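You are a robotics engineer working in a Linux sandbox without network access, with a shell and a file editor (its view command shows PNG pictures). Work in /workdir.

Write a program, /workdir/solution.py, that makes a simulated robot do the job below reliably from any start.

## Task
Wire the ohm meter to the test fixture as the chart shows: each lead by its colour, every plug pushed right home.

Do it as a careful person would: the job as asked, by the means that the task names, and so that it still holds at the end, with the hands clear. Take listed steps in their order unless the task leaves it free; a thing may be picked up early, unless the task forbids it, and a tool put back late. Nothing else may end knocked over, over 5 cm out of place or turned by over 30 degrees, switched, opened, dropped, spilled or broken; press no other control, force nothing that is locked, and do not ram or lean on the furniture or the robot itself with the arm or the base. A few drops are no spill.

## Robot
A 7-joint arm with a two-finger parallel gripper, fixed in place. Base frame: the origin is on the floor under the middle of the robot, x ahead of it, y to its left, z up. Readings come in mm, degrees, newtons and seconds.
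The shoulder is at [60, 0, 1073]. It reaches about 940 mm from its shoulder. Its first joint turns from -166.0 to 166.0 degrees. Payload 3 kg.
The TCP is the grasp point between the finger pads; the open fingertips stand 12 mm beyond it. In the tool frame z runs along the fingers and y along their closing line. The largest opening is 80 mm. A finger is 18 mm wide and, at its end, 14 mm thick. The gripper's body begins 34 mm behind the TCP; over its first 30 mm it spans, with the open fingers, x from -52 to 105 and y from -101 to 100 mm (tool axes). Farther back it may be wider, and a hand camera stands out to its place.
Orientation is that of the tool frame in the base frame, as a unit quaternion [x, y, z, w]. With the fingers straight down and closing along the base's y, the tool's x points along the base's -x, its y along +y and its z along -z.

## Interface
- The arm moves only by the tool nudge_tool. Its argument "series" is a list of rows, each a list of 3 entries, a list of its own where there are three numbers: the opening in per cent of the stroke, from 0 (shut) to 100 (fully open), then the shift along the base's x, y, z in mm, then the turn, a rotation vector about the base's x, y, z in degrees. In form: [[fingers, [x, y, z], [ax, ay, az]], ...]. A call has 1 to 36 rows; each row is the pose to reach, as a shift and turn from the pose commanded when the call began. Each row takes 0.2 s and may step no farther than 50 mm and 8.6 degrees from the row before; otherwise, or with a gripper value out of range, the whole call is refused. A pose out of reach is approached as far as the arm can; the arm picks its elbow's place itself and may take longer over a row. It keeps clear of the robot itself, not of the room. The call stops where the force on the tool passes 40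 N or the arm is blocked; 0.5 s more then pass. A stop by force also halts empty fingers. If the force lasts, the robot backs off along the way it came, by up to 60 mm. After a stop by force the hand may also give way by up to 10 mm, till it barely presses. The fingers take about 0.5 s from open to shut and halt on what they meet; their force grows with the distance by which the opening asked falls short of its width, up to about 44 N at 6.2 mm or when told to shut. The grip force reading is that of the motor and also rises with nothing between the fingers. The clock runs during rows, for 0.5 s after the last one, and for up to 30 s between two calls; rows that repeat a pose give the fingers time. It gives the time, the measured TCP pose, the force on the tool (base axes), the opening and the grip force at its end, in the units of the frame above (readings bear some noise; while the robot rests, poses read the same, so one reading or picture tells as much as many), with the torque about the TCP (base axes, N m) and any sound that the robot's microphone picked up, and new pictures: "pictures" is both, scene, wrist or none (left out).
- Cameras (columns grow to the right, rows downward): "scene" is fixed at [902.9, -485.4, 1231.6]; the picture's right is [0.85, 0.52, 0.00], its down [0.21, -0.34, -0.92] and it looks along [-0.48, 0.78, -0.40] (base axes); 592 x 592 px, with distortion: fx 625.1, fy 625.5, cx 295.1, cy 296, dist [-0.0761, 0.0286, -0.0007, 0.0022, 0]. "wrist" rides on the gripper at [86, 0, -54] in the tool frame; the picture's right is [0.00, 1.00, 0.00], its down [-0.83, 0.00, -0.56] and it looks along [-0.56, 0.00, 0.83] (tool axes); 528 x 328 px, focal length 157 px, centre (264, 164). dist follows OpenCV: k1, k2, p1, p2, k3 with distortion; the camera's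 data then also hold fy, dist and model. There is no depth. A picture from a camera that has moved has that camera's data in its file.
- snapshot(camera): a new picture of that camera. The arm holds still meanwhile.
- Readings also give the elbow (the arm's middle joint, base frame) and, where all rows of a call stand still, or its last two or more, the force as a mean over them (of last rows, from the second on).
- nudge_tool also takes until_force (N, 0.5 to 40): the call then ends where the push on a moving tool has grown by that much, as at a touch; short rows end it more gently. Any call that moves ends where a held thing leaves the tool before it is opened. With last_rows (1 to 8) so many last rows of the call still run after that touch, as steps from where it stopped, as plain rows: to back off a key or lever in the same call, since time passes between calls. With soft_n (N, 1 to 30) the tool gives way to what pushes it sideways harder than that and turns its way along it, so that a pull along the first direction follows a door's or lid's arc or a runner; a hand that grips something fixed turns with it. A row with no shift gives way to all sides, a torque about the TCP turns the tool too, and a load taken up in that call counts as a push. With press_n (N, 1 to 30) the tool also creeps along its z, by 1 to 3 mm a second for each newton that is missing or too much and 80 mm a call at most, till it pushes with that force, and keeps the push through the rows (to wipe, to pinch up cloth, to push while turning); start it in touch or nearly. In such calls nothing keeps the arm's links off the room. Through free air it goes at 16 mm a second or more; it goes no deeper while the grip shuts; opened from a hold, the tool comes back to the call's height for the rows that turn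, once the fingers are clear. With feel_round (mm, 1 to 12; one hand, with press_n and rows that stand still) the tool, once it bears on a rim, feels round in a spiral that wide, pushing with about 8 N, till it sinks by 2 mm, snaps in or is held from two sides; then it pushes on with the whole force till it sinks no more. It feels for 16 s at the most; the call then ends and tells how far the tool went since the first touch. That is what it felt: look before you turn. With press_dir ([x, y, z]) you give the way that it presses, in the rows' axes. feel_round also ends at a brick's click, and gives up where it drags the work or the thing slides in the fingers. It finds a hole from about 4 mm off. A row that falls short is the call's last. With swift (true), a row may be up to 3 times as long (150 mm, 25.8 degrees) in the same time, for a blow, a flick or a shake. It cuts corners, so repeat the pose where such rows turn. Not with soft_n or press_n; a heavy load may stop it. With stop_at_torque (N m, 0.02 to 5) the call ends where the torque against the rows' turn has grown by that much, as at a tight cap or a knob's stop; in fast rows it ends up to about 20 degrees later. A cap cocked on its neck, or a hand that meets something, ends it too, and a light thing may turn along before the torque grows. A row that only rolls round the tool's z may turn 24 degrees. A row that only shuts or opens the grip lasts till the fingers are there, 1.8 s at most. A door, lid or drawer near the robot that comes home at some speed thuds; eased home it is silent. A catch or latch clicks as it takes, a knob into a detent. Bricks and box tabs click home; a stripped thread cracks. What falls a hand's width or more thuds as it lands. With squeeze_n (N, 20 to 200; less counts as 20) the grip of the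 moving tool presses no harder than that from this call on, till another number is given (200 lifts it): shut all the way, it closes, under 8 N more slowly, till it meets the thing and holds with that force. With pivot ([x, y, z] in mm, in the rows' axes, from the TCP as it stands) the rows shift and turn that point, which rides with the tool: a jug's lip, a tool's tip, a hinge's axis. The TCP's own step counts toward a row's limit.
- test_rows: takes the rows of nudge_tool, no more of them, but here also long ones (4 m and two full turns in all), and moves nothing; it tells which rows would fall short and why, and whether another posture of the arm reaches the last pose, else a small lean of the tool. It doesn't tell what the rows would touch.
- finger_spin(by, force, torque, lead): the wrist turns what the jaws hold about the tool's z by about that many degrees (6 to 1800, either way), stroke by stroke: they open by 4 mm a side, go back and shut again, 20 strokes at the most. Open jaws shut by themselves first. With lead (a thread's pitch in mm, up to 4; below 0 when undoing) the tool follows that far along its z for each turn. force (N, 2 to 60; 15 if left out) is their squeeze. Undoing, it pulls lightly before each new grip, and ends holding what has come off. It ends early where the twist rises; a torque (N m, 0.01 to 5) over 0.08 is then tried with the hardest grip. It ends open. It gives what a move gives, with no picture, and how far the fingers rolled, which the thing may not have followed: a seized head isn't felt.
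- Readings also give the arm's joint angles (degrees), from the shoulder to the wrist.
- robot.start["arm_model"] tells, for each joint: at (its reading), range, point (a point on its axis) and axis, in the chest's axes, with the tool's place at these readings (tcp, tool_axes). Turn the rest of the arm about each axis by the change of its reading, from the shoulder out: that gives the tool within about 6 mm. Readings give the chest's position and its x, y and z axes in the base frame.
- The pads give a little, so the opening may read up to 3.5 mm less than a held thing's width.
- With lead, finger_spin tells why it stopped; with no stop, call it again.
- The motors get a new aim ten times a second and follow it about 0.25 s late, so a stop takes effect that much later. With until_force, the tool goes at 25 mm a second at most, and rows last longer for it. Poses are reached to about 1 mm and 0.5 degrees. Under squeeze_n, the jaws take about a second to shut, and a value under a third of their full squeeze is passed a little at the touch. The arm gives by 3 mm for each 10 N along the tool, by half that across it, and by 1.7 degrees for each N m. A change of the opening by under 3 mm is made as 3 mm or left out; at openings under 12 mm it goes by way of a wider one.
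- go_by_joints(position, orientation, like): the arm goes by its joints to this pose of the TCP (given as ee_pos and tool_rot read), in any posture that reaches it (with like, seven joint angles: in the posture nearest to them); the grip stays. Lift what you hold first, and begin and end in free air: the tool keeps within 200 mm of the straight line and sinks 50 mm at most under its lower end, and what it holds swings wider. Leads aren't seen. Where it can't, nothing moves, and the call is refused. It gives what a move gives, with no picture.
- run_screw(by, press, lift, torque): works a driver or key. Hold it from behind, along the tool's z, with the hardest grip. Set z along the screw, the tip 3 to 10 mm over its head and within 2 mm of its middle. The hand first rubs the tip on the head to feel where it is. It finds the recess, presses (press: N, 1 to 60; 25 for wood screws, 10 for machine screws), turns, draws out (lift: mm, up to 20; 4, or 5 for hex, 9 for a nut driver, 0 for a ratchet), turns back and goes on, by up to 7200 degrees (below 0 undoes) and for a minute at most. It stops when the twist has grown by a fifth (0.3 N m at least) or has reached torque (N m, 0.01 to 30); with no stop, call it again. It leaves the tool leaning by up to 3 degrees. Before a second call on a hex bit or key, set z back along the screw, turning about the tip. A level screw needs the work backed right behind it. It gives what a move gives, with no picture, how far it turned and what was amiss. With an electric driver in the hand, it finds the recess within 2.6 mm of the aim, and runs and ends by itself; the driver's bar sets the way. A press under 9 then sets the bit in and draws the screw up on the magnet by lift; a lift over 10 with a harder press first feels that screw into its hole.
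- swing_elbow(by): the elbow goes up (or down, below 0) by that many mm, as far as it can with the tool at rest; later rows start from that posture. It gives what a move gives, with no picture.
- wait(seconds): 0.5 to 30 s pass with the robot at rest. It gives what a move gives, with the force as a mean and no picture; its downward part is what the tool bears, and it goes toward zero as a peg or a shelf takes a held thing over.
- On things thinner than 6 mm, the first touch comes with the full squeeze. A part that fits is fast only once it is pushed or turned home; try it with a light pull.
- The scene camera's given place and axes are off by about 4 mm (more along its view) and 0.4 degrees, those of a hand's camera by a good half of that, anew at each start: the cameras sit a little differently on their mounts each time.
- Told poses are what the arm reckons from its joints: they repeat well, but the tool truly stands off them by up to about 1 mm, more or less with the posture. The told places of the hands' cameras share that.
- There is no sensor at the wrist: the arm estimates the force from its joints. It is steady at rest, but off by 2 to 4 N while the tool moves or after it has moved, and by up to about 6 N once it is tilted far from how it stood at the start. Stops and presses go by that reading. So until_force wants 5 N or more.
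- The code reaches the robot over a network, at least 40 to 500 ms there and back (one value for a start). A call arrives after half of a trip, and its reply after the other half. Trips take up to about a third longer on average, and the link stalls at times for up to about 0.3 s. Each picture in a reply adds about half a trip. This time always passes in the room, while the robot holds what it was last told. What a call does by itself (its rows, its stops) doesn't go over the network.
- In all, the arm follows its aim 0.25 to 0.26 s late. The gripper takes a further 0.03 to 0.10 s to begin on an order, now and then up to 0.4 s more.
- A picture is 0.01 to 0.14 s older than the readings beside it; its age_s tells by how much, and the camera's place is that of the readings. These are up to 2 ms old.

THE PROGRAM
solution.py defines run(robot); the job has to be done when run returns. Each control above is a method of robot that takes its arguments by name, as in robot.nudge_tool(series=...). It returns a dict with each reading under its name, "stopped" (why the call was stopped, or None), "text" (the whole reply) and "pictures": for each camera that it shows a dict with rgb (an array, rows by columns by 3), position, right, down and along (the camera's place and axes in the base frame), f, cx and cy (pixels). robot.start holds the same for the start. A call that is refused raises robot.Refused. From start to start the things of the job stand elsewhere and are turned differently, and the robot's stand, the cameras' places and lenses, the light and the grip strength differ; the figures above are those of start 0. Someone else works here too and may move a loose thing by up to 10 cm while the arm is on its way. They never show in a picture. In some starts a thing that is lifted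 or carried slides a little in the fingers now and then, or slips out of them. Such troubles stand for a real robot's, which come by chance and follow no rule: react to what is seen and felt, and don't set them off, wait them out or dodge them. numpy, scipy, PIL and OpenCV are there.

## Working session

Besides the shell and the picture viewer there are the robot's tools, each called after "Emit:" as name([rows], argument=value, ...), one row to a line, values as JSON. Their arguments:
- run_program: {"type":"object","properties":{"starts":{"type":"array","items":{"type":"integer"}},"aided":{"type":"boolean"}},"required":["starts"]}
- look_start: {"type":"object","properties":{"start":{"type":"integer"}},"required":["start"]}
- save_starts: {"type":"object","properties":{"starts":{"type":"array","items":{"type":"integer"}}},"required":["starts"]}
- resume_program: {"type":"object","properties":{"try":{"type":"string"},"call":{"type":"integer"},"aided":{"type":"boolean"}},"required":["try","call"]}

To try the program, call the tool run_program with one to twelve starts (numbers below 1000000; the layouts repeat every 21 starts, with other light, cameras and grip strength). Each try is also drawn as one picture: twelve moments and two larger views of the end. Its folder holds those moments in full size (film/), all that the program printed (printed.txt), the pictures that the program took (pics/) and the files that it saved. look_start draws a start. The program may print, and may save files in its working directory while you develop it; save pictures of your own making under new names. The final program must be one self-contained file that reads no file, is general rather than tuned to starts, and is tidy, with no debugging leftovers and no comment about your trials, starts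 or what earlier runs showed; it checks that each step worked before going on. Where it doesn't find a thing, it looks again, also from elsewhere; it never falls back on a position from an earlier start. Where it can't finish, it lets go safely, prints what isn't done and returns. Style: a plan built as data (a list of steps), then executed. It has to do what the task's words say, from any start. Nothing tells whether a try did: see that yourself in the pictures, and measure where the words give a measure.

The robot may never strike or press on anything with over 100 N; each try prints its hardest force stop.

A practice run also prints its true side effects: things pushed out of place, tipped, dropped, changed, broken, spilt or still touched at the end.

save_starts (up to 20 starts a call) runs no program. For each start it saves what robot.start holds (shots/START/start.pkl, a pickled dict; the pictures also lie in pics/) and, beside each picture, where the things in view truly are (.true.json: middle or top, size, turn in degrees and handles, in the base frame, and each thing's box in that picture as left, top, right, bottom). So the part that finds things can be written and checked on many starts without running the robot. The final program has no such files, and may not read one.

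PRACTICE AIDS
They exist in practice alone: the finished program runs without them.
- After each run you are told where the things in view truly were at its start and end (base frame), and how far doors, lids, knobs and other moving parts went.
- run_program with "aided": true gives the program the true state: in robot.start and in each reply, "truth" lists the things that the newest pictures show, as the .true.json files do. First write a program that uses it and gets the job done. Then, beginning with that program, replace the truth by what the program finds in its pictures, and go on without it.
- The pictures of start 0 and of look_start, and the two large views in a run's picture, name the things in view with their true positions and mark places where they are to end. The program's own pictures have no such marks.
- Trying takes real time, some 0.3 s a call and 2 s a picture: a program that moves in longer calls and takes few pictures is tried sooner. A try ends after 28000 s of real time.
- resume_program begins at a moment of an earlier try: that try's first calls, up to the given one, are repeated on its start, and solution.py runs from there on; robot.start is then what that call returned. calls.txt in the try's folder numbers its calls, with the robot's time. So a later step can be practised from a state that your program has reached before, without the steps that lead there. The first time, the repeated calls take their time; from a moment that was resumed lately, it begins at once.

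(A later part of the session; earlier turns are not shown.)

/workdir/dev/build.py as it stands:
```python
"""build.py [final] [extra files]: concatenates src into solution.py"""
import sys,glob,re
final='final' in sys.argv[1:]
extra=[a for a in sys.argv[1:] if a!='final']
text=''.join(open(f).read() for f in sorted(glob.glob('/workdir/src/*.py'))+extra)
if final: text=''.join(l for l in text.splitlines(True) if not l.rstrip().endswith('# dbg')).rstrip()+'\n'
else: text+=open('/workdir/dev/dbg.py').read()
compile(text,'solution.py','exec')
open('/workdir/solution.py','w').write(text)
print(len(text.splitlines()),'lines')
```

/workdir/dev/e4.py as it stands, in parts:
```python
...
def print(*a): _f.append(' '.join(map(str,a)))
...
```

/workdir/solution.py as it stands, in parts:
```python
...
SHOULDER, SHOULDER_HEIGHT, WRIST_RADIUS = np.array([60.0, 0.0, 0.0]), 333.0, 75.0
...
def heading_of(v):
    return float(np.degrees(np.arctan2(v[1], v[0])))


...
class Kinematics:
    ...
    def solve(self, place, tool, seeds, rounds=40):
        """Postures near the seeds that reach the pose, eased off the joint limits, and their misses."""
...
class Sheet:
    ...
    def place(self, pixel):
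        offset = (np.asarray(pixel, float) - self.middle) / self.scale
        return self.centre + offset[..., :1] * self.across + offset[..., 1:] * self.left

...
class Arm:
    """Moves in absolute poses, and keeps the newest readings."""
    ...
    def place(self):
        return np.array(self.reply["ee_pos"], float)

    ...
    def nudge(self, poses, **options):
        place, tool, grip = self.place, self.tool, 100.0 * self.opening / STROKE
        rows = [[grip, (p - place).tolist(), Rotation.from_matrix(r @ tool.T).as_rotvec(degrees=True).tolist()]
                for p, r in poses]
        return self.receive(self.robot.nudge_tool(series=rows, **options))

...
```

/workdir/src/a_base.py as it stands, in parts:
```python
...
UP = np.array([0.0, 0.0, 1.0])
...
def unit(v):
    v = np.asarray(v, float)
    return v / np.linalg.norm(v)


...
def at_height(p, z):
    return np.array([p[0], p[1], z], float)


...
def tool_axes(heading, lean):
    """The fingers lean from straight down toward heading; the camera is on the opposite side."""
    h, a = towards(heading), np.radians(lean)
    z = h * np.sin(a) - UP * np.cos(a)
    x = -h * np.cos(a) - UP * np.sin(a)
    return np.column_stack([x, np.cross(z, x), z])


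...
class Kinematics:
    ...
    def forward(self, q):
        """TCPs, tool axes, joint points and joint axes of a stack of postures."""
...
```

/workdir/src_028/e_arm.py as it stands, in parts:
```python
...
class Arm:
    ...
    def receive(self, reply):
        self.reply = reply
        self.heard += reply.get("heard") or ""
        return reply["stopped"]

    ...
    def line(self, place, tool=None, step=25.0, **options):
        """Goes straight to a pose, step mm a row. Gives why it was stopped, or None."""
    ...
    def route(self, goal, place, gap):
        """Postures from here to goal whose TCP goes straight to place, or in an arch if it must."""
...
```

Emit:
run_program(starts=[61,62,63,64,65,66,67,68,69,70,71,72])

```text
start 61: the program ran to its end; ended at 1401 s after 616 calls; force stops 0; side effects: none; picture: runs/029_start61/film.png
truly, at the start (base frame, mm): red lead middle [210.0, 570.0, 742.0]; red plug middle [328.0, 477.0, 746.0], turned -124.0 degrees; red plug middle [299.0, 450.0, 746.0], turned -130.0 degrees; yellow lead middle [457.0, 174.0, 742.0]; yellow plug middle [359.0, 287.0, 746.0], turned -164.0 degrees; yellow plug middle [393.0, 309.0, 746.0], turned -161.0 degrees; blue lead middle [764.0, 165.0, 742.0]; blue plug middle [627.0, 104.0, 746.0], turned 115.0 degrees; blue plug middle [616.0, 142.0, 746.0], turned 127.0 degrees; black lead middle [107.0, 511.0, 742.0]; black plug middle [236.0, 436.0, 746.0], turned 28.0 degrees; black plug middle [212.0, 404.0, 746.0], turned -115.0 degrees; green lead middle [435.0, 253.0, 743.0]; green plug middle [340.0, 370.0, 746.0], turned 34.0 degrees; green plug middle [374.0, 389.0, 746.0], turned -176.0 degrees; test fixture middle [546.0, 427.0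, 777.0], turned -50.0 degrees
truly, at the end (base frame, mm): red lead middle [416.0, 578.0, 841.0]; red plug middle [491.0, 434.0, 806.0], turned 43.0 degrees; red plug middle [284.0, 645.0, 806.0], turned -30.0 degrees; yellow lead middle [430.0, 583.0, 839.0]; yellow plug middle [465.0, 465.0, 806.0], turned 33.0 degrees; yellow plug middle [313.0, 617.0, 806.0], turned 20.0 degrees; blue lead middle [475.0, 515.0, 824.0]; blue plug middle [542.0, 372.0, 806.0], turned 69.0 degrees; blue plug middle [341.0, 588.0, 806.0], turned 35.0 degrees; black lead middle [454.0, 481.0, 835.0]; black plug middle [369.0, 560.0, 806.0], turned 48.0 degrees; black plug middle [567.0, 341.0, 806.0], turned -139.0 degrees; green lead middle [436.0, 514.0, 841.0]; green plug middle [397.0, 532.0, 806.0], turned 104.0 degrees; green plug middle [517.0, 403.0, 806.0], turned -23.0 degrees; test fixture middle [546.0, 427.0, 777.0], turned -50.0 degrees
Setback: the green plug sits badly in the fingers
Setback: the green plug sits badly in the fingers
All ten plugs are home.

start 62: the program ran to its end; ended at 1279 s after 613 calls; force stops 0; side effects: none; picture: runs/029_start62/film.png
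truly, at the start (base frame, mm): red lead middle [163.0, 540.0, 742.0]; red plug middle [309.0, 507.0, 746.0], turned -97.0 degrees; red plug middle [295.0, 469.0, 746.0], turned -106.0 degrees; yellow lead middle [456.0, 100.0, 732.0]; yellow plug middle [381.0, 229.0, 746.0], turned 20.0 degrees; yellow plug middle [419.0, 242.0, 746.0], turned 20.0 degrees; blue lead middle [736.0, 183.0, 742.0]; blue plug middle [690.0, 40.0, 746.0], turned 163.0 degrees; blue plug middle [654.0, 57.0, 746.0], turned 175.0 degrees; black lead middle [277.0, 519.0, 744.0]; black plug middle [380.0, 413.0, 746.0], turned -38.0 degrees; black plug middle [348.0, 390.0, 746.0], turned 21.0 degrees; green lead middle [592.0, 227.0, 742.0]; green plug middle [457.0, 293.0, 746.0], turned -148.0 degrees; green plug middle [480.0, 327.0, 746.0], turned 69.0 degrees; test fixture middle [582.0, 405.0, 777.0], turned -42.0 degrees
truly, at the end (base frame, mm): red lead middle [465.0, 512.0, 848.0]; red plug middle [320.0, 610.0, 806.0], turned -144.0 degrees; red plug middle [527.0, 404.0, 806.0], turned 50.0 degrees; yellow lead middle [438.0, 509.0, 834.0]; yellow plug middle [348.0, 581.0, 806.0], turned -117.0 degrees; yellow plug middle [497.0, 431.0, 806.0], turned 116.0 degrees; blue lead middle [516.0, 490.0, 826.0]; blue plug middle [586.0, 350.0, 806.0], turned 92.0 degrees; blue plug middle [376.0, 553.0, 806.0], turned 32.0 degrees; black lead middle [495.0, 436.0, 826.0]; black plug middle [615.0, 323.0, 806.0], turned -2.0 degrees; black plug middle [404.0, 525.0, 806.0], turned 19.0 degrees; green lead middle [533.0, 512.0, 820.0]; green plug middle [433.0, 496.0, 806.0], turned 138.0 degrees; green plug middle [556.0, 377.0, 806.0], turned -117.0 degrees; ohm meter middle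 [403.0, 580.0, 767.0], turned -45.0 degrees
Setback: there is no room to take the red plug
Setback: there is no room to take the red plug
All ten plugs are home.

start 63: the program ran to its end; ended at 1137 s after 550 calls; force stops 0; side effects: none; picture: runs/029_start63/film.png
truly, at the start (base frame, mm): red lead middle [237.0, 451.0, 742.0]; red plug middle [384.0, 425.0, 746.0], turned -96.0 degrees; red plug middle [372.0, 387.0, 746.0], turned -102.0 degrees; yellow lead middle [526.0, 103.0, 742.0]; yellow plug middle [408.0, 195.0, 746.0], turned -150.0 degrees; yellow plug middle [437.0, 223.0, 746.0], turned -146.0 degrees; blue lead middle [719.0, 187.0, 742.0]; blue plug middle [686.0, 40.0, 746.0], turned 176.0 degrees; blue plug middle [648.0, 54.0, 746.0], turned -144.0 degrees; black lead middle [214.0, 353.0, 738.0]; black plug middle [359.0, 319.0, 746.0], turned 70.0 degrees; black plug middle [346.0, 282.0, 746.0], turned 70.0 degrees; green lead middle [578.0, 228.0, 742.0]; green plug middle [443.0, 292.0, 746.0], turned -139.0 degrees; green plug middle [465.0, 326.0, 746.0], turned 79.0 degrees; test fixture middle [627.0, 360.0, 777.0], turned -57.0 degrees
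truly, at the end (base frame, mm): red lead middle [508.0, 515.0, 843.0]; red plug middle [574.0, 374.0, 806.0], turned -149.0 degrees; red plug middle [355.0, 574.0, 806.0], turned 43.0 degrees; yellow lead middle [519.0, 528.0, 826.0]; yellow plug middle [552.0, 407.0, 806.0], turned 60.0 degrees; yellow plug middle [383.0, 546.0, 806.0], turned 33.0 degrees; blue lead middle [539.0, 401.0, 833.0]; blue plug middle [412.0, 518.0, 806.0], turned -152.0 degrees; blue plug middle [617.0, 306.0, 806.0], turned 43.0 degrees; black lead middle [560.0, 389.0, 819.0]; black plug middle [638.0, 273.0, 806.0], turned 8.0 degrees; black plug middle [440.0, 489.0, 806.0], turned 47.0 degrees; green lead middle [595.0, 454.0, 831.0]; green plug middle [595.0, 340.0, 806.0], turned 24.0 degrees; green plug middle [468.0, 461.0, 806.0], turned -10.0 degrees; ohm meter middle [438.0, 544.0, 767.0], turned -45.0 degrees
Setback: there is no room to take the black plug
Setback: there is no room to take the black plug
All ten plugs are home.

start 64: the program ran to its end; ended at 1231 s after 525 calls; force stops 0; side effects: none; picture: runs/029_start64/film.png
truly, at the start (base frame, mm): red lead middle [266.0, 556.0, 742.0]; red plug middle [380.0, 459.0, 746.0], turned -126.0 degrees; red plug middle [351.0, 432.0, 746.0], turned -133.0 degrees; yellow lead middle [516.0, 146.0, 744.0]; yellow plug middle [399.0, 243.0, 746.0], turned -118.0 degrees; yellow plug middle [428.0, 264.0, 746.0], turned -139.0 degrees; blue lead middle [755.0, 218.0, 742.0]; blue plug middle [682.0, 87.0, 746.0], turned 151.0 degrees; blue plug middle [650.0, 111.0, 746.0], turned 164.0 degrees; black lead middle [64.0, 527.0, 742.0]; black plug middle [199.0, 464.0, 746.0],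 turned 50.0 degrees; black plug middle [178.0, 430.0, 746.0], turned -8.0 degrees; green lead middle [462.0, 219.0, 743.0]; green plug middle [375.0, 345.0, 746.0], turned 26.0 degrees; green plug middle [416.0, 357.0, 746.0], turned 37.0 degrees; test fixture middle [555.0, 398.0, 777.0], turned -46.0 degrees
truly, at the end (base frame, mm): red lead middle [411.0, 489.0, 836.0]; red plug middle [500.0, 400.0, 806.0], turned 46.0 degrees; red plug middle [320.0, 610.0, 806.0], turned -32.0 degrees; yellow lead middle [432.0, 531.0, 851.0]; yellow plug middle [348.0, 581.0, 806.0], turned -120.0 degrees; yellow plug middle [472.0, 428.0, 806.0], turned 48.0 degrees; blue lead middle [503.0, 484.0, 831.0]; blue plug middle [556.0, 343.0, 806.0], turned 81.0 degrees; blue plug middle [376.0, 553.0, 806.0], turned 41.0 degrees; black lead middle [491.0, 458.0, 831.0]; black plug middle [404.0, 525.0, 806.0], turned 37.0 degrees; black plug middle [584.0, 314.0, 806.0], turned -136.0 degrees; green lead middle [541.0, 480.0, 818.0]; green plug middle [433.0, 496.0, 806.0], turned 54.0 degrees; green plug middle [528.0, 371.0, 806.0], turned -90.0 degrees; test fixture middle [555.0, 398.0, 777.0], turned -46.0 degrees
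All ten plugs are home.

start 65: the program ran to its end; ended at 1162 s after 489 calls; force stops 0; side effects: none; picture: runs/029_start65/film.png
truly, at the start (base frame, mm): red lead middle [208.0, 635.0, 742.0]; red plug middle [324.0, 542.0, 746.0], turned -125.0 degrees; red plug middle [296.0, 514.0, 746.0], turned -131.0 degrees; yellow lead middle [405.0, 282.0, 742.0]; yellow plug middle [288.0, 375.0, 746.0], turned -148.0 degrees; yellow plug middle [317.0, 403.0, 746.0], turned -145.0 degrees; blue lead middle [701.0, 250.0, 742.0]; blue plug middle [602.0, 137.0, 746.0], turned 139.0 degrees; blue plug middle [576.0, 167.0, 746.0], turned 152.0 degrees; black lead middle [109.0, 537.0, 741.0]; black plug middle [251.0, 489.0, 746.0], turned 63.0 degrees; black plug middle [233.0, 453.0, 746.0], turned 63.0 degrees; green lead middle [535.0, 387.0, 742.0]; green plug middle [392.0, 432.0, 746.0], turned -139.0 degrees; green plug middle [409.0, 468.0, 746.0], turned 77.0 degrees
truly, at the end (base frame, mm): red lead middle [428.0, 619.0, 843.0]; red plug middle [284.0, 716.0, 806.0], turned -175.0 degrees; red plug middle [501.0, 517.0, 806.0], turned 53.0 degrees; yellow lead middle [426.0, 610.0, 831.0]; yellow plug middle [312.0, 687.0, 806.0], turned -179.0 degrees; yellow plug middle [469.0, 541.0, 806.0], turned 62.0 degrees; blue lead middle [481.0, 555.0, 825.0]; blue plug middle [341.0, 659.0, 806.0], turned -136.0 degrees; blue plug middle [565.0, 470.0, 806.0], turned 55.0 degrees; black lead middle [524.0, 593.0, 819.0]; black plug middle [369.0, 631.0, 806.0], turned 32.0 degrees; black plug middle [598.0, 446.0, 806.0], turned -153.0 degrees; green lead middle [511.0, 621.0, 830.0]; green plug middle [397.0, 603.0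, 806.0], turned 142.0 degrees; green plug middle [533.0, 494.0, 806.0], turned -119.0 degrees; ohm meter middle [368.0, 686.0, 767.0], turned -45.0 degrees
All ten plugs are home.

start 66: the program ran to its end; ended at 308 s after 167 calls; force stops 0; side effects: ts yellow lead b is still touched; picture: runs/029_start66/film.png
truly, at the start (base frame, mm): red lead middle [265.0, 606.0, 742.0]; red plug middle [388.0, 521.0, 746.0], turned -121.0 degrees; red plug middle [361.0, 491.0, 746.0], turned -127.0 degrees; yellow lead middle [400.0, 222.0, 730.0]; yellow plug middle [326.0, 351.0, 746.0], turned 18.0 degrees; yellow plug middle [364.0, 364.0, 746.0], turned 18.0 degrees; blue lead middle [712.0, 303.0, 742.0]; blue plug middle [704.0, 153.0, 746.0], turned 177.0 degrees; blue plug middle [664.0, 161.0, 746.0], turned -170.0 degrees; black lead middle [179.0, 545.0, 742.0]; black plug middle [304.0, 463.0, 746.0], turned 25.0 degrees; black plug middle [278.0, 433.0, 746.0], turned -118.0 degrees; green lead middle [519.0, 318.0, 742.0]; green plug middle [399.0, 407.0, 746.0], turned -158.0 degrees; green plug middle [427.0, 436.0, 746.0], turned 58.0 degrees; test fixture middle [586.0, 480.0, 777.0], turned -52.0 degrees
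truly, at the end (base frame, mm): red lead middle [265.0, 606.0, 742.0]; red plug middle [388.0, 521.0, 746.0], turned -114.0 degrees; red plug middle [361.0, 491.0, 746.0], turned -112.0 degrees; yellow lead middle [341.0, 460.0, 1200.0]; yellow plug middle [342.0, 452.0, 932.0], turned 155.0 degrees; yellow plug middle [308.0, 418.0, 1377.0], turned 128.0 degrees; blue lead middle [515.0, 554.0, 833.0]; blue plug middle [581.0, 425.0, 806.0], turned 61.0 degrees; blue plug middle [376.0, 624.0, 806.0], turned 42.0 degrees; black lead middle [179.0, 545.0, 742.0]; black plug middle [304.0, 463.0, 746.0], turned 25.0 degrees; black plug middle [278.0, 433.0, 746.0], turned -118.0 degrees; green lead middle [519.0, 318.0, 742.0]; green plug middle [399.0, 407.0, 746.0], turned -158.0 degrees; green plug middle [427.0, 436.0, 746.0], turned 58.0 degrees
Stopped: row 1 steps farther than a row can; nothing moved
Setback: the work was broken off
The hand could not be taken away: row 1 steps farther than a row can; nothing moved
Not done: the red plug is not home in the meter; the red plug is not home in the fixture; the yellow plug is not home in the meter; the yellow plug is not home in the fixture; the blue plug is not home in the meter; the blue plug is not home in the fixture; the black plug is not home in the meter; the black plug is not home in the fixture; the green plug is not home in the meter; the green plug is not home in the fixture

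start 67: the program ran to its end; ended at 1091 s after 519 calls; force stops 0; side effects: none; picture: runs/029_start67/film.png
truly, at the start (base frame, mm): red lead middle [142.0, 564.0, 742.0]; red plug middle [287.0, 533.0, 746.0], turned -74.0 degrees; red plug middle [276.0, 495.0, 746.0], turned -113.0 degrees; yellow lead middle [465.0, 176.0, 742.0]; yellow plug middle [347.0, 268.0, 746.0], turned -147.0 degrees; yellow plug middle [376.0, 296.0, 746.0], turned -144.0 degrees; blue lead middle [713.0, 244.0, 742.0]; blue plug middle [715.0, 94.0, 746.0], turned -171.0 degrees; blue plug middle [675.0, 99.0, 746.0], turned -169.0 degrees; black lead middle [106.0, 524.0, 744.0]; black plug middle [235.0, 454.0, 746.0], turned 60.0 degrees; black plug middle [216.0, 420.0, 746.0], turned 51.0 degrees; green lead middle [605.0, 238.0, 742.0]; green plug middle [492.0, 315.0, 746.0], turned -124.0 degrees; green plug middle [506.0, 352.0, 746.0], turned 76.0 degrees; ohm meter middle [403.0, 580.0, 767.0], turned -45.0 degrees
truly, at the end (base frame, mm): red lead middle [473.0, 556.0, 844.0]; red plug middle [540.0, 418.0, 806.0], turned -143.0 degrees; red plug middle [320.0, 610.0, 806.0], turned 51.0 degrees; yellow lead middle [482.0, 575.0, 826.0]; yellow plug middle [510.0, 445.0, 806.0], turned 102.0 degrees; yellow plug middle [348.0, 581.0, 806.0], turned 40.0 degrees; blue lead middle [521.0, 444.0, 831.0]; blue plug middle [376.0, 553.0, 806.0], turned -133.0 degrees; blue plug middle [599.0, 364.0, 806.0], turned 40.0 degrees; black lead middle [547.0, 462.0, 843.0]; black plug middle [628.0, 337.0, 806.0], turned 93.0 degrees; black plug middle [404.0, 525.0, 806.0], turned 26.0 degrees; green lead middle [524.0, 521.0, 828.0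]; green plug middle [433.0, 497.0, 806.0], turned 177.0 degrees; green plug middle [569.0, 391.0, 806.0], turned -133.0 degrees; ohm meter middle [403.0, 580.0, 767.0], turned -45.0 degrees
All ten plugs are home.

start 68: the program ran to its end; ended at 1394 s after 625 calls; force stops 0; side effects: none; picture: runs/029_start68/film.png
truly, at the start (base frame, mm): red lead middle [104.0, 708.0, 742.0]; red plug middle [213.0, 605.0, 746.0], turned -130.0 degrees; red plug middle [182.0, 580.0, 746.0], turned -136.0 degrees; yellow lead middle [357.0, 221.0, 741.0]; yellow plug middle [285.0, 353.0, 746.0], turned 21.0 degrees; yellow plug middle [323.0, 367.0, 746.0], turned 21.0 degrees; blue lead middle [556.0, 285.0, 742.0]; blue plug middle [477.0, 158.0, 746.0], turned 160.0 degrees; blue plug middle [446.0, 183.0, 746.0], turned -161.0 degrees; black lead middle [138.0, 570.0, 742.0]; black plug middle [223.0, 444.0, 746.0], turned -3.0 degrees; black plug middle [185.0, 432.0, 746.0], turned -156.0 degrees; green lead middle [413.0, 327.0, 742.0]; green plug middle [340.0, 458.0, 746.0], turned 138.0 degrees; green plug middle [378.0, 472.0, 746.0], turned 55.0 degrees; ohm meter middle [297.0, 686.0, 767.0], turned -45.0 degrees
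truly, at the end (base frame, mm): red lead middle [350.0, 606.0, 860.0]; red plug middle [432.0, 535.0, 806.0], turned -143.0 degrees; red plug middle [214.0, 716.0, 806.0], turned -51.0 degrees; yellow lead middle [359.0, 629.0, 836.0]; yellow plug middle [242.0, 687.0, 806.0], turned -161.0 degrees; yellow plug middle [406.0, 566.0, 806.0], turned 52.0 degrees; blue lead middle [401.0, 563.0, 826.0]; blue plug middle [270.0, 659.0, 806.0], turned -119.0 degrees; blue plug middle [483.0, 474.0, 806.0], turned 42.0 degrees; black lead middle [397.0, 556.0, 829.0]; black plug middle [298.0, 631.0, 806.0], turned 38.0 degrees; black plug middle [509.0, 443.0, 806.0], turned -131.0 degrees; green lead middle [448.0, 530.0, 831.0]; green plug middle [327.0, 602.0, 806.0], turned 3.0 degrees; green plug middle [458.0, 504.0, 806.0], turned -139.0 degrees; ohm meter middle [297.0, 686.0, 767.0], turned -45.0 degrees
Setback: the green plug sits badly in the fingers
All ten plugs are home.

start 69: the program ran to its end; ended at 1270 s after 539 calls; force stops 0; side effects: none; picture: runs/029_start69/film.png
truly, at the start (base frame, mm): red lead middle [307.0, 599.0, 742.0]; red plug middle [457.0, 585.0, 746.0], turned -99.0 degrees; red plug middle [447.0, 546.0, 746.0], turned -87.0 degrees; yellow lead middle [565.0, 346.0, 742.0]; yellow plug middle [427.0, 410.0, 746.0], turned -132.0 degrees; yellow plug middle [452.0, 442.0, 746.0], turned 68.0 degrees; blue lead middle [732.0, 333.0, 743.0]; blue plug middle [708.0, 183.0, 746.0], turned 178.0 degrees; blue plug middle [673.0, 197.0, 746.0], turned 135.0 degrees; black lead middle [320.0, 658.0, 744.0]; black plug middle [369.0, 518.0, 746.0], turned -173.0 degrees; black plug middle [328.0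, 507.0, 746.0], turned 39.0 degrees; green lead middle [637.0, 354.0, 743.0]; green plug middle [519.0, 442.0, 746.0], turned -128.0 degrees; green plug middle [538.0, 469.0, 746.0], turned -145.0 degrees
truly, at the end (base frame, mm): red lead middle [544.0, 688.0, 834.0]; red plug middle [596.0, 555.0, 806.0], turned -170.0 degrees; red plug middle [390.0, 751.0, 806.0], turned 35.0 degrees; yellow lead middle [557.0, 674.0, 824.0]; yellow plug middle [573.0, 588.0, 806.0], turned 25.0 degrees; yellow plug middle [418.0, 723.0, 806.0], turned 41.0 degrees; blue lead middle [570.0, 578.0, 831.0]; blue plug middle [447.0, 694.0, 806.0], turned -147.0 degrees; blue plug middle [641.0, 489.0, 806.0], turned 38.0 degrees; black lead middle [556.0, 607.0, 848.0]; black plug middle [475.0, 666.0, 806.0], turned 52.0 degrees; black plug middle [663.0, 456.0, 806.0], turned -147.0 degrees; green lead middle [640.0, 614.0, 836.0]; green plug middle [618.0, 522.0, 806.0], turned -77.0 degrees; green plug middle [503.0, 638.0, 806.0], turned -55.0 degrees; ohm meter middle [474.0, 721.0, 767.0], turned -45.0 degrees
All ten plugs are home.

start 70: the program ran to its end; ended at 1062 s after 459 calls; force stops 0; side effects: none; picture: runs/029_start70/film.png
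truly, at the start (base frame, mm): red lead middle [139.0, 624.0, 742.0]; red plug middle [255.0, 530.0, 746.0], turned -125.0 degrees; red plug middle [226.0, 502.0, 746.0], turned -132.0 degrees; yellow lead middle [471.0, 263.0, 743.0]; yellow plug middle [328.0, 311.0, 746.0], turned -138.0 degrees; yellow plug middle [345.0, 344.0, 746.0], turned 10.0 degrees; blue lead middle [742.0, 193.0, 742.0]; blue plug middle [607.0, 128.0, 746.0], turned 116.0 degrees; blue plug middle [595.0, 166.0, 746.0], turned 129.0 degrees; black lead middle [170.0, 515.0, 742.0]; black plug middle [284.0, 418.0, 746.0], turned -13.0 degrees; black plug middle [254.0, 391.0, 746.0], turned -110.0 degrees; green lead middle [417.0, 348.0, 743.0]; green plug middle [307.0, 450.0, 746.0], turned 40.0 degrees; green plug middle [339.0, 475.0, 746.0], turned 40.0 degrees
truly, at the end (base frame, mm): red lead middle [388.0, 578.0, 846.0]; red plug middle [249.0, 680.0, 806.0], turned -169.0 degrees; red plug middle [454.0, 489.0, 806.0], turned 55.0 degrees; yellow lead middle [391.0, 565.0, 833.0]; yellow plug middle [277.0, 652.0, 806.0], turned -175.0 degrees; yellow plug middle [425.0, 516.0, 806.0], turned 48.0 degrees; blue lead middle [442.0, 520.0, 827.0]; blue plug middle [305.0, 624.0, 806.0], turned -124.0 degrees; blue plug middle [513.0, 435.0, 806.0], turned 51.0 degrees; black lead middle [466.0, 515.0, 828.0]; black plug middle [334.0, 595.0, 806.0], turned -124.0 degrees; black plug middle [543.0, 408.0, 806.0], turned 49.0 degrees; green lead middle [502.0, 537.0, 845.0]; green plug middle [362.0, 567.0, 806.0], turned 48.0 degrees; green plug middle [484.0, 462.0, 806.0], turned -16.0 degrees; ohm meter middle [332.0, 651.0, 767.0], turned -45.0 degrees
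All ten plugs are home.

start 71: the program ran to its end; ended at 1231 s after 571 calls; force stops 0; side effects: none; picture: runs/029_start71/film.png
truly, at the start (base frame, mm): red lead middle [223.0, 649.0, 742.0]; red plug middle [333.0, 548.0, 746.0], turned -129.0 degrees; red plug middle [302.0, 522.0, 746.0], turned -135.0 degrees; yellow lead middle [501.0, 231.0, 742.0]; yellow plug middle [368.0, 300.0, 746.0], turned -136.0 degrees; yellow plug middle [391.0, 332.0, 746.0], turned -133.0 degrees; blue lead middle [744.0, 339.0, 742.0]; blue plug middle [696.0, 197.0, 746.0], turned 170.0 degrees; blue plug middle [660.0, 215.0, 746.0], turned 164.0 degrees; black lead middle [242.0, 518.0, 742.0]; black plug middle [334.0, 400.0, 746.0], turned -24.0 degrees; black plug middle [300.0, 380.0, 746.0], turned -122.0 degrees; green lead middle [592.0, 317.0, 742.0]; green plug middle [477.0, 391.0, 746.0], turned -121.0 degrees; green plug middle [490.0, 429.0, 746.0], turned 78.0 degrees; test fixture middle [605.0, 506.0, 777.0], turned -42.0 degrees
truly, at the end (base frame, mm): red lead middle [472.0, 645.0, 824.0]; red plug middle [550.0, 505.0, 806.0], turned 170.0 degrees; red plug middle [320.0, 680.0, 806.0], turned 46.0 degrees; yellow lead middle [451.0, 625.0, 830.0]; yellow plug middle [348.0, 652.0, 806.0], turned -119.0 degrees; yellow plug middle [520.0, 532.0, 806.0], turned 52.0 degrees; blue lead middle [520.0, 577.0, 843.0]; blue plug middle [609.0, 451.0, 806.0], turned 45.0 degrees; blue plug middle [376.0, 624.0, 806.0], turned -132.0 degrees; black lead middle [532.0, 554.0, 826.0]; black plug middle [404.0, 595.0, 806.0], turned 57.0 degrees; black plug middle [638.0, 424.0, 806.0], turned -157.0 degrees; green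 lead middle [570.0, 534.0, 849.0]; green plug middle [433.0, 567.0, 806.0], turned 54.0 degrees; green plug middle [579.0, 478.0, 806.0], turned -11.0 degrees; ohm meter middle [403.0, 651.0, 767.0], turned -45.0 degrees
All ten plugs are home.

start 72: the program ran to its end; ended at 656 s after 313 calls; force stops 1, the hardest at 40 N; side effects: none; picture: runs/029_start72/film.png
truly, at the start (base frame, mm): red lead middle [156.0, 529.0, 743.0]; red plug middle [306.0, 497.0, 746.0], turned -130.0 degrees; red plug middle [290.0, 476.0, 746.0], turned -110.0 degrees; yellow lead middle [425.0, 117.0, 724.0]; yellow plug middle [356.0, 246.0, 746.0], turned 15.0 degrees; yellow plug middle [395.0, 257.0, 746.0], turned 15.0 degrees; blue lead middle [773.0, 92.0, 742.0]; blue plug middle [630.0, 46.0, 746.0], turned 108.0 degrees; blue plug middle [623.0, 85.0, 746.0], turned 121.0 degrees; black lead middle [227.0, 491.0, 744.0]; black plug middle [304.0, 362.0, 746.0], turned -156.0 degrees; black plug middle [267.0, 346.0, 746.0], turned -154.0 degrees; green lead middle [507.0, 211.0, 742.0]; green plug middle [407.0, 323.0, 746.0], turned -170.0 degrees; green plug middle [440.0, 345.0, 746.0], turned 47.0 degrees; test fixture middle [584.0, 399.0, 777.0], turned -60.0 degrees
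truly, at the end (base frame, mm): red lead middle [212.0, 400.0, 742.0]; red plug middle [358.0, 374.0, 746.0], turned 69.0 degrees; red plug middle [355.0, 361.0, 746.0], turned 74.0 degrees; yellow lead middle [436.0, 531.0, 833.0]; yellow plug middle [348.0, 581.0, 806.0], turned -159.0 degrees; yellow plug middle [511.0, 449.0, 806.0], turned 105.0 degrees; blue lead middle [492.0, 461.0, 824.0]; blue plug middle [376.0, 553.0, 806.0], turned -144.0 degrees; blue plug middle [571.0, 345.0, 806.0], turned 27.0 degrees; black lead middle [484.0, 329.0, 759.0]; black plug middle [453.0, 263.0, 748.0], turned 32.0 degrees; black plug middle [348.0, 437.0, 746.0], turned -63.0 degrees; green lead middle [505.0, 210.0, 742.0]; green plug middle [406.0, 323.0, 746.0], turned 32.0 degrees; green plug middle [431.0, 339.0, 746.0], turned 67.0 degrees; ohm meter middle [403.0, 580.0, 767.0], turned -45.0 degrees
Setback: the black plug sits badly in the fingers
Stopped: row 1 steps farther than a row can; nothing moved
Setback: the work was broken off
Not done: the red plug is not home in the meter; the red plug is not home in the fixture; the yellow plug is not home in the meter; the yellow plug is not home in the fixture; the blue plug is not home in the meter; the blue plug is not home in the fixture; the black plug is not home in the meter; the black plug is not home in the fixture; the green plug is not home in the meter; the green plug is not home in the fixture
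```

```bash
cd /workdir; tail -14 runs/029_start66/calls.txt; echo; tail -30 runs/029_start72/calls.txt | tr '\n' ';'; ls runs/029_start66 runs/029_start66/pics | tr '\n' ' '
```

```text
142 268.6 s nudge_tool
143 277.4 s nudge_tool
144 279.1 s nudge_tool
145 280.9 s nudge_tool
146 282.8 s nudge_tool
147 284.7 s nudge_tool
148 300.6 s nudge_tool
149 303.1 s nudge_tool
150 304.1 s nudge_tool
151 304.9 s nudge_tool
152 305.8 s nudge_tool
153 306.7 s nudge_tool
154 307.5 s nudge_tool
155 308.4 s nudge_tool

276 601.4 s go_by_joints;277 602.7 s go_by_joints;278 604.1 s go_by_joints;279 605.7 s nudge_tool;280 607.4 s nudge_tool;281 608.9 s nudge_tool;282 612.0 s nudge_tool;283 612.9 s nudge_tool;284 614.2 s nudge_tool;285 615.9 s nudge_tool;286 625.4 s nudge_tool;287 627.0 s go_by_joints;288 629.5 s nudge_tool;289 631.7 s nudge_tool;290 633.6 s nudge_tool;291 634.8 s nudge_tool;292 635.7 s nudge_tool;293 636.8 s nudge_tool;294 638.7 s go_by_joints;295 640.3 s go_by_joints;296 642.0 s go_by_joints;297 643.7 s go_by_joints;298 645.3 s go_by_joints;299 646.7 s nudge_tool;300 648.5 s nudge_tool;301 649.6 s nudge_tool;302 651.3 s nudge_tool;303 652.9 s go_by_joints;304 654.4 s go_by_joints;305 655.3 s nudge_tool;runs/029_start66: calls.txt film film.png pics printed.txt solution.py  runs/029_start66/pics: 000_scene.json 000_scene.png 000_wrist.json 000_wrist.png 004_wrist.json 004_wrist.png 010_wrist.json 010_wrist.png 014_wrist.json 014_wrist.png 019_wrist.json 019_wrist.png 023_wrist.json 023_wrist.png 026_wrist.json 026_wrist.png 031_wrist.json 031_wrist.png 036_wrist.json 036_wrist.png 042_wrist.json 042_wrist.png 048_wrist.json 048_wrist.png 053_wrist.json 053_wrist.png 058_wrist.json 058_wrist.png 068_wrist.json 068_wrist.png 076_wrist.json 076_wrist.png 098_wrist.json 098_wrist.png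 112_wrist.json 112_wrist.png 116_wrist.json 116_wrist.png 122_wrist.json 122_wrist.png 136_wrist.json 136_wrist.png 150_wrist.json 150_wrist.png 154_wrist.json 154_wrist.png 159_wrist.json 159_wrist.png 165_wrist.json 165_wrist.png 172_wrist.json 172_wrist.png 
```

View /workdir/runs/029_start66/film.png

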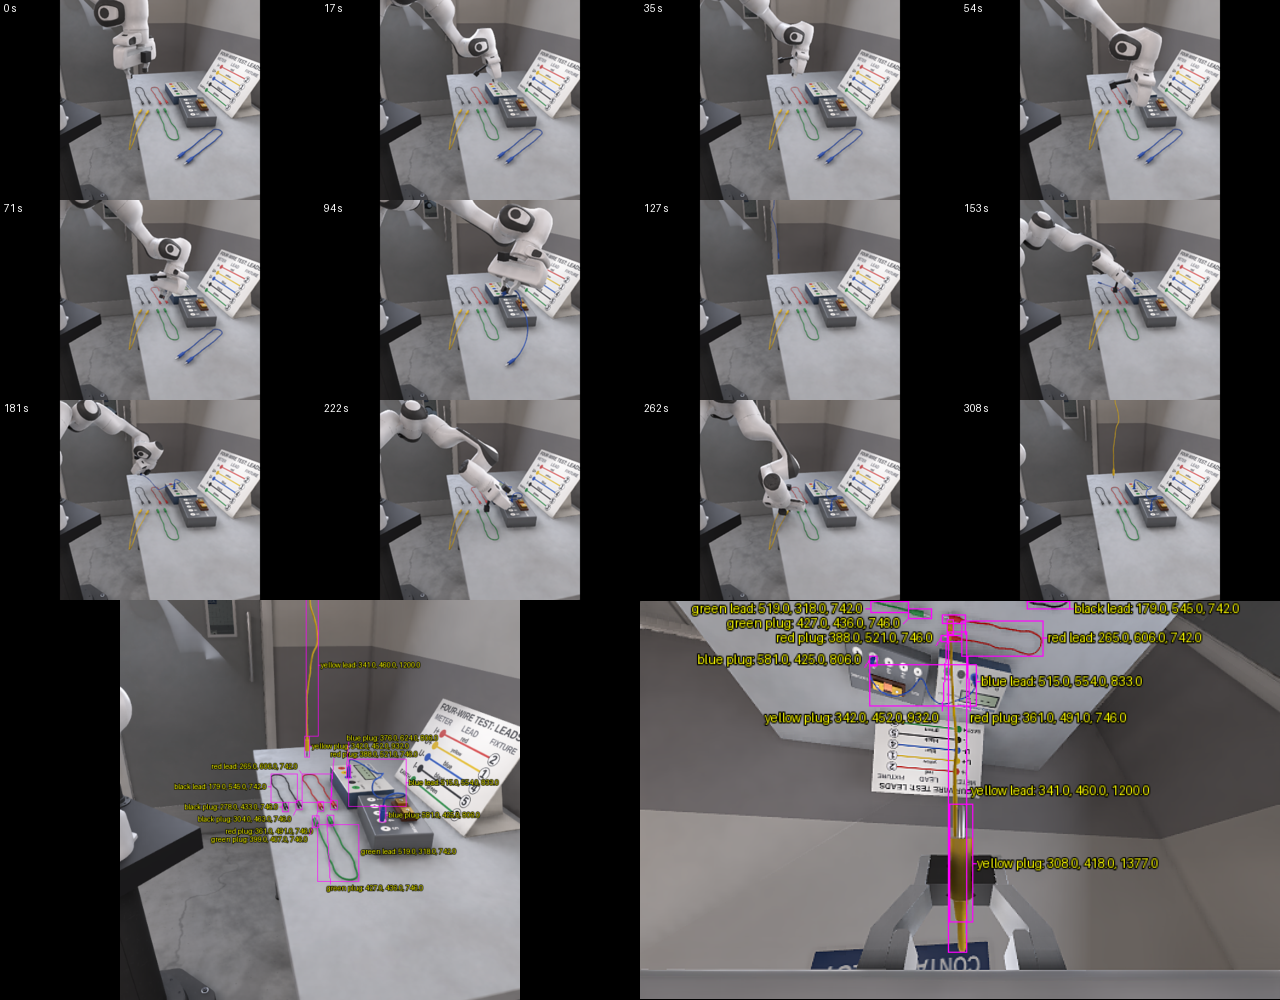

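```bash
cd /workdir && cp solution.py final_029.py && cp -r src src_029 && cat > dev/_probe.py <<'E'
def run(robot):
    arm = Arm(robot)
    print(robot.start['text'][:700]); print(robot.start['stopped'], robot.start['joint angles'], robot.start['ee_pos'])
    print(np.round(np.degrees(arm.kinematics.limits)).tolist())
    p, t = arm.place, arm.tool
    for d in ([10, -10, 0], [0, 0, -14]):
        s = arm.nudge([(arm.place + np.array(d) * k, arm.tool) for k in (1, 2, 3)])
        print(d, s, arm.reply['text'][:330], arm.reply['joint angles'], arm.place)
    for deg in (-30,):
        easy = np.radians([heading_of(arm.place - SHOULDER), 20, 0, 110, 0, 40, 0])
        q, miss = arm.kinematics.solve(arm.place, arm.tool, [easy]); print(np.degrees(q).round(), miss)
        try:
            r = robot.go_by_joints(position=arm.place.tolist(), like=np.degrees(q[0]).tolist(), orientation=Rotation.from_matrix(arm.tool).as_quat().tolist())
            print(r['text'][:300], r['joint angles'])
        except robot.Refused as e: print('refused', e)
E
python3 dev/build.py final dev/_probe.py; grep -h -A1 "^refused" runs/028_start*/dbg.txt | grep "  line" | cut -c1-120 | awk -F']' '{print $2}' | sort | uniq -c
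```

```text
1781 lines
     17  
      3   #19
      3   #29
      5   #39
      2   #49
      1   #53
      1   #59
      2   #66
      1   #70
      1   #73
```

Emit:
resume_program(try="029_start66", call=149)

```text
start 66: the program ran to its end; ended at 313 s after 3 calls; force stops 0; side effects: none; picture: runs/030_start66/film.png
truly, at the start (base frame, mm): red lead middle [265.0, 606.0, 742.0]; red plug middle [388.0, 521.0, 746.0], turned -121.0 degrees; red plug middle [361.0, 491.0, 746.0], turned -127.0 degrees; yellow lead middle [400.0, 222.0, 730.0]; yellow plug middle [326.0, 351.0, 746.0], turned 18.0 degrees; yellow plug middle [364.0, 364.0, 746.0], turned 18.0 degrees; blue lead middle [712.0, 303.0, 742.0]; blue plug middle [704.0, 153.0, 746.0], turned 177.0 degrees; blue plug middle [664.0, 161.0, 746.0], turned -170.0 degrees; black lead middle [179.0, 545.0, 742.0]; black plug middle [304.0, 463.0, 746.0], turned 25.0 degrees; black plug middle [278.0, 433.0, 746.0], turned -118.0 degrees; green lead middle [519.0, 318.0, 742.0]; green plug middle [399.0, 407.0, 746.0], turned -158.0 degrees; green plug middle [427.0, 436.0, 746.0], turned 58.0 degrees; test fixture middle [586.0, 480.0, 777.0], turned -52.0 degrees
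truly, at the end (base frame, mm): red lead middle [265.0, 606.0, 742.0]; red plug middle [388.0, 521.0, 746.0], turned -114.0 degrees; red plug middle [361.0, 491.0, 746.0], turned -107.0 degrees; yellow lead middle [431.0, 538.0, 790.0]; yellow plug middle [368.0, 405.0, 746.0], turned -8.0 degrees; yellow plug middle [400.0, 443.0, 753.0], turned -106.0 degrees; blue lead middle [515.0, 555.0, 833.0]; blue plug middle [581.0, 425.0, 806.0], turned 61.0 degrees; blue plug middle [376.0, 624.0, 806.0], turned 42.0 degrees; black lead middle [179.0, 545.0, 742.0]; black plug middle [304.0, 463.0, 746.0], turned 25.0 degrees; black plug middle [278.0, 433.0, 746.0], turned -118.0 degrees; green lead middle [520.0, 317.0, 742.0]; green plug middle [399.0, 407.0, 746.0], turned 154.0 degrees; green plug middle [431.0, 438.0, 746.0], turned -139.0 degrees
time: 303.1
ee_pos: [306.4, 413.3, 1389.3]
tool_rot: [-0.461, 0.858, 0.118, 0.194]
contact_force: [-2.5, -1.2, -0.7]
moment: [0.13, -0.25, -0.17]
width: 10.5
grip_force: 41.4
joint angles: [163.6, 43.5, -137.5, 102.6, 43.0, 87.0, -26.5]
elbow: [-91.0, 102.1, 1343.8]
out of reach, approached as far as the arm can: row 7 (row 7: the arm would meet the robot's body; short by 7.0 mm and 1.0 degrees)
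joints allow a turn about the tool's z of: [0.0, -180.0]
chest position: [-0.1, 0.2, 1073.1]
chest axes: [[1.0, 0.0, 0.0], [0.0, 1.0, 0.0], [0.0, 0.0, 1.0]]
None [163.6, 43.5, -137.5, 102.6, 43.0, 87.0, -26.5] [306.4, 413.3, 1389.3]
[[-164.0, 164.0], [-99.0, 99.0], [-164.0, 164.0], [6.0, 174.0], [-164.0, 164.0], [-33.0, 179.0], [-209.0, 119.0]]
[10, -10, 0] None time: 304.9
ee_pos: [336.3, 383.2, 1389.5]
tool_rot: [-0.462, 0.857, 0.117, 0.194]
contact_force: [-2.0, -0.9, -1.7]
moment: [0.21, -0.24, -0.1]
width: 80.1
grip_force: 0.0
joint angles: [154.1, 47.0, -138.3, 103.0, 48.6, 91.8, -34.5]
elbow: [-86.0, 131.9, 1333.9]
joints allow a turn about the tool's z of: [20.0, -170.0]
chest p [154.1, 47.0, -138.3, 103.0, 48.6, 91.8, -34.5] [ 336.3  383.2 1389.5]
[0, 0, -14] None time: 306.4
ee_pos: [336.0, 383.8, 1347.3]
tool_rot: [-0.462, 0.857, 0.118, 0.194]
contact_force: [-0.5, -1.3, -0.8]
moment: [0.34, -0.14, -0.06]
width: 80.1
grip_force: 0.1
joint angles: [163.7, 45.7, -139.0, 111.8, 44.5, 82.8, -33.2]
elbow: [-99.9, 103.1, 1338.1]
joints allow a turn about the tool's z of: [0.0, -170.0]
chest p [163.7, 45.7, -139.0, 111.8, 44.5, 82.8, -33.2] [ 336.   383.8 1347.3]
[[ 54. -28.  -0. 115.   3.  67.  -4.]] [2.39591368e-13]
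time: 313.0
ee_pos: [335.5, 383.7, 1347.1]
tool_rot: [-0.463, 0.857, 0.118, 0.194]
contact_force: [-1.3, -0.6, -1.4]
moment: [0.26, -0.24, -0.11]
width: 80.1
grip_force: 0.1
joint angles: [52.5, -28.2, 0.6, 115.0, 3.4, 67.1, -4.3]
elbow: [12.9, -60.1, 1389.9]
chest position: [-0.1, 0.2, 1073.1]
ches [52.5, -28.2, 0.6, 115.0, 3.4, 67.1, -4.3]
```

```bash
cd /workdir && cat > dev/_probe.py <<'E'
def run(robot):
    arm = Arm(robot); arm.opening = 0
    print(sorted(robot.start.keys()))
    D = lambda q: np.degrees(q).round().astype(int).tolist()
    def gbj(place, tool, q):
        try:
            k = {} if q is None else dict(like=np.degrees(q).tolist())
            arm.receive(robot.go_by_joints(position=place.tolist(), orientation=Rotation.from_matrix(tool).as_quat().tolist(), **k))
            print('  ok', q is not None and D(q), '->', D(arm.joints), arm.reply['time']); return True
        except robot.Refused as e: print('  refused', q is not None and D(q), place.round(), str(e)[:200])
    def short(): return [l[:150] for l in arm.reply['text'].split('\n') if 'reach' in l]
    arm.line(arm.place + [30, -30, 0]); print(D(arm.joints), short())
    foot = np.array([345., 385., 0]); out = foot - SHOULDER
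    lean = np.clip(0.1 * (np.linalg.norm(out) - 450) + 0.045 * (270 - 300), -20, 42)
    place, tool = at_height(foot - 48 * unit(out), 1010), tool_axes(heading_of(out), lean)
    arm.line(place, tool); print(D(arm.joints), arm.place, short())
    easy = np.radians([heading_of(out), 20, 0, 110, 0, 40, 0])
    goal = arm.kinematics.solve(place, tool, [easy])[0][0]
    stops = arm.route(goal, place, lambda q: np.full(len(q), 100.0))
    places, tools = arm.kinematics.forward(stops)[:2]
    for leg in zip(places, tools, stops): gbj(*leg)
    gbj(place, tool, None)
    gbj(place + 100 * UP, tool, arm.kinematics.solve(place + 100 * UP, tool, [easy])[0][0])
E
python3 dev/build.py final dev/_probe.py
```

```text
1789 lines
```

Emit:
resume_program(try="029_start66", call=149)

```text
start 66: the program ran to its end; ended at 307 s after 9 calls; force stops 0; side effects: ts yellow lead b is still touched; picture: runs/031_start66/film.png
truly, at the start (base frame, mm): red lead middle [265.0, 606.0, 742.0]; red plug middle [388.0, 521.0, 746.0], turned -121.0 degrees; red plug middle [361.0, 491.0, 746.0], turned -127.0 degrees; yellow lead middle [400.0, 222.0, 730.0]; yellow plug middle [326.0, 351.0, 746.0], turned 18.0 degrees; yellow plug middle [364.0, 364.0, 746.0], turned 18.0 degrees; blue lead middle [712.0, 303.0, 742.0]; blue plug middle [704.0, 153.0, 746.0], turned 177.0 degrees; blue plug middle [664.0, 161.0, 746.0], turned -170.0 degrees; black lead middle [179.0, 545.0, 742.0]; black plug middle [304.0, 463.0, 746.0], turned 25.0 degrees; black plug middle [278.0, 433.0, 746.0], turned -118.0 degrees; green lead middle [519.0, 318.0, 742.0]; green plug middle [399.0, 407.0, 746.0], turned -158.0 degrees; green plug middle [427.0, 436.0, 746.0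], turned 58.0 degrees; test fixture middle [586.0, 480.0, 777.0], turned -52.0 degrees
truly, at the end (base frame, mm): red lead middle [265.0, 606.0, 742.0]; red plug middle [388.0, 521.0, 746.0], turned -114.0 degrees; red plug middle [361.0, 491.0, 746.0], turned -112.0 degrees; yellow lead middle [366.0, 425.0, 1125.0]; yellow plug middle [364.0, 419.0, 856.0], turned 155.0 degrees; yellow plug middle [334.0, 380.0, 1304.0], turned 127.0 degrees; blue lead middle [515.0, 554.0, 833.0]; blue plug middle [581.0, 425.0, 806.0], turned 61.0 degrees; blue plug middle [376.0, 624.0, 806.0], turned 42.0 degrees; black lead middle [179.0, 545.0, 742.0]; black plug middle [304.0, 463.0, 746.0], turned 25.0 degrees; black plug middle [278.0, 433.0, 746.0], turned -118.0 degrees; green lead middle [519.0, 318.0, 742.0]; green plug middle [399.0, 407.0, 746.0], turned -158.0 degrees; green plug middle [427.0, 436.0, 746.0], turned 58.0 degrees
['arm_model', 'chest axes', 'chest position', 'contact_force', 'ee_pos', 'elbow', 'grip_force', 'joint angles', "joints allow a turn about the tool's z of", 'moment', 'out of reach, approached as far as the arm can', 'pictures', 'stopped', 'text', 'time', 'tool_rot', 'width']
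[156, 46, -138, 103, 48, 91, -34] []
[164, 46, -138, 114, 42, 84, -33] [ 332.1  377.  1316.4] ["out of reach, approached as far as the arm can: row 4 (row 4: the arm would meet the robot's body; short by 22.0 mm and 1.0 degrees)"]
  refused [161, 58, -129, 122, 34, 77, -26] [ 329.  371. 1255.] it found no way there; nothing moved
  refused [161, -2, -105, 140, 25, 70, -20] [211. 352. 933.] it found no way there; nothing moved
  refused [92, -30, -45, 136, 17, 63, -13] [ 323.  359. 1133.] it found no way there; nothing moved
  refused [76, -23, -26, 142, 8, 55, -7] [ 320.  353. 1071.] it found no way there; nothing moved
  refused [53, -16, 0, 146, 0, 48, 0] [ 316.  346. 1010.] it found no way there; nothing moved
  refused False [ 316.  346. 1010.] it found no way there; nothing moved
  refused [53, -23, 0, 137, 0, 64, 0] [ 316.  346. 1110.] it found no way there; nothing moved
```

```bash
cd /workdir && cat > dev/_probe.py <<'E'
def run(robot):
    arm = Arm(robot); arm.opening = 0; K = arm.kinematics
    D = lambda q: np.degrees(q).round().astype(int).tolist()
    def gbj(name, place, tool, q):
        try:
            k = {} if q is None else dict(like=np.degrees(q).tolist())
            t = arm.reply['time']
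            arm.receive(robot.go_by_joints(position=place.tolist(), orientation=Rotation.from_matrix(tool).as_quat().tolist(), **k))
            print(name, 'ok', q is not None and D(q), '->', D(arm.joints), round(arm.reply['time'] - t, 1)); return True
        except robot.Refused as e: print(name, 'REFUSED from', D(arm.joints), 'to', q is not None and D(q), place.round())
    def toq(name, q):
        q = np.radians(q); p, t = K.forward(q[None])[:2]; return gbj(name, p[0], t[0], q)
    def easy(name, shift):
        p = arm.place + shift; return gbj(name, p, arm.tool, K.solve(p, arm.tool, [np.radians([heading_of(p - SHOULDER), 20, 0, 110, 0, 40, 0])])[0][0])
    arm.line(arm.place + [30, -30, 0]); easy('e0', 0)
    for A, B in (([132,12,-99,132,28,43,36], [108,-11,-77,134,21,43,27]), ([143,12,-112,135,36,48,3], [59,-8,-25,138,7,42,9]),
                 ([-82,18,123,138,-33,63,64], [12,-15,25,143,-1,52,20])):
        for test in range(4):
            if abs(np.degrees(arm.joints) - A).max() > 8:
                toq(' A', A)
                if abs(np.degrees(arm.joints) - A).max() > 25: break
            if test == 0: toq('leg', B)
            if test == 1: easy('same', 0)
            if test == 2: easy('up', 100 * UP)
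            if test == 3: easy('out', 70 * unit(at_height(arm.place - SHOULDER, 0)))
E
python3 dev/build.py final dev/_probe.py
```

```text
1791 lines
```

Emit:
resume_program(try="029_start66", call=149)

```text
start 66: the program ran to its end; ended at 347 s after 17 calls; force stops 0; side effects: ts yellow lead b is still touched; picture: runs/032_start66/film.png
truly, at the start (base frame, mm): red lead middle [265.0, 606.0, 742.0]; red plug middle [388.0, 521.0, 746.0], turned -121.0 degrees; red plug middle [361.0, 491.0, 746.0], turned -127.0 degrees; yellow lead middle [400.0, 222.0, 730.0]; yellow plug middle [326.0, 351.0, 746.0], turned 18.0 degrees; yellow plug middle [364.0, 364.0, 746.0], turned 18.0 degrees; blue lead middle [712.0, 303.0, 742.0]; blue plug middle [704.0, 153.0, 746.0], turned 177.0 degrees; blue plug middle [664.0, 161.0, 746.0], turned -170.0 degrees; black lead middle [179.0, 545.0, 742.0]; black plug middle [304.0, 463.0, 746.0], turned 25.0 degrees; black plug middle [278.0, 433.0, 746.0], turned -118.0 degrees; green lead middle [519.0, 318.0, 742.0]; green plug middle [399.0, 407.0, 746.0], turned -158.0 degrees; green plug middle [427.0, 436.0, 746.0], turned 58.0 degrees; test fixture middle [586.0, 480.0, 777.0], turned -52.0 degrees
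truly, at the end (base frame, mm): red lead middle [265.0, 606.0, 742.0]; red plug middle [388.0, 521.0, 746.0], turned -114.0 degrees; red plug middle [361.0, 491.0, 746.0], turned -112.0 degrees; yellow lead middle [638.0, 315.0, 867.0]; yellow plug middle [534.0, 390.0, 746.0], turned 39.0 degrees; yellow plug middle [531.0, 341.0, 995.0], turned 80.0 degrees; blue lead middle [515.0, 554.0, 833.0]; blue plug middle [581.0, 425.0, 806.0], turned 61.0 degrees; blue plug middle [376.0, 624.0, 806.0], turned 42.0 degrees; black lead middle [179.0, 545.0, 742.0]; black plug middle [304.0, 463.0, 746.0], turned 25.0 degrees; black plug middle [278.0, 433.0, 746.0], turned -118.0 degrees; green lead middle [519.0, 318.0, 742.0]; green plug middle [399.0, 407.0, 746.0], turned -158.0 degrees; green plug middle [427.0, 436.0, 746.0], turned 58.0 degrees; test fixture middle [586.0, 480.0, 777.0], turned -52.0 degrees
e0 REFUSED from [156, 46, -138, 103, 48, 91, -34] to [54, -26, 0, 107, 3, 73, -3] [ 336.  383. 1389.]
 A ok [132, 12, -99, 132, 28, 43, 36] -> [130, 14, -98, 132, 31, 44, 34] 2.5
leg REFUSED from [130, 14, -98, 132, 31, 44, 34] to [108, -11, -77, 134, 21, 43, 27] [ 485.  305. 1012.]
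same ok [39, -2, -4, 133, 11, 39, 48] -> [41, -2, -7, 133, 10, 39, 49] 3.6
 A ok [132, 12, -99, 132, 28, 43, 36] -> [130, 14, -98, 132, 31, 44, 34] 3.5
up ok [38, -9, -4, 125, 8, 54, 51] -> [36, -9, -3, 125, 8, 54, 51] 3.7
 A ok [132, 12, -99, 132, 28, 43, 36] -> [130, 14, -98, 132, 31, 44, 34] 3.8
out ok [39, 9, -5, 119, 11, 43, 48] -> [39, 9, -5, 119, 12, 43, 48] 3.4
 A ok [143, 12, -112, 135, 36, 48, 3] -> [138, 15, -108, 135, 39, 50, 1] 3.7
leg ok [59, -8, -25, 138, 7, 42, 9] -> [61, -8, -27, 138, 7, 42, 9] 3.2
 A ok [143, 12, -112, 135, 36, 48, 3] -> [138, 15, -107, 134, 40, 50, 1] 3.3
same ok [32, -5, 1, 136, 22, 43, 13] -> [39, -5, -7, 136, 21, 43, 13] 3.9
 A ok [143, 12, -112, 135, 36, 48, 3] -> [139, 15, -108, 135, 39, 50, 1] 4.0
up REFUSED from [139, 15, -108, 135, 39, 50, 1] to [31, -12, 0, 129, 18, 57, 18] [ 475.  297. 1108.]
out ok [31, 6, 1, 123, 20, 45, 15] -> [32, 6, 0, 123, 21, 45, 15] 3.9
 A REFUSED from [32, 6, 0, 123, 21, 45, 15] to [-82, 18, 123, 138, -33, 63, 64] [ 429.  250. 1007.]
```

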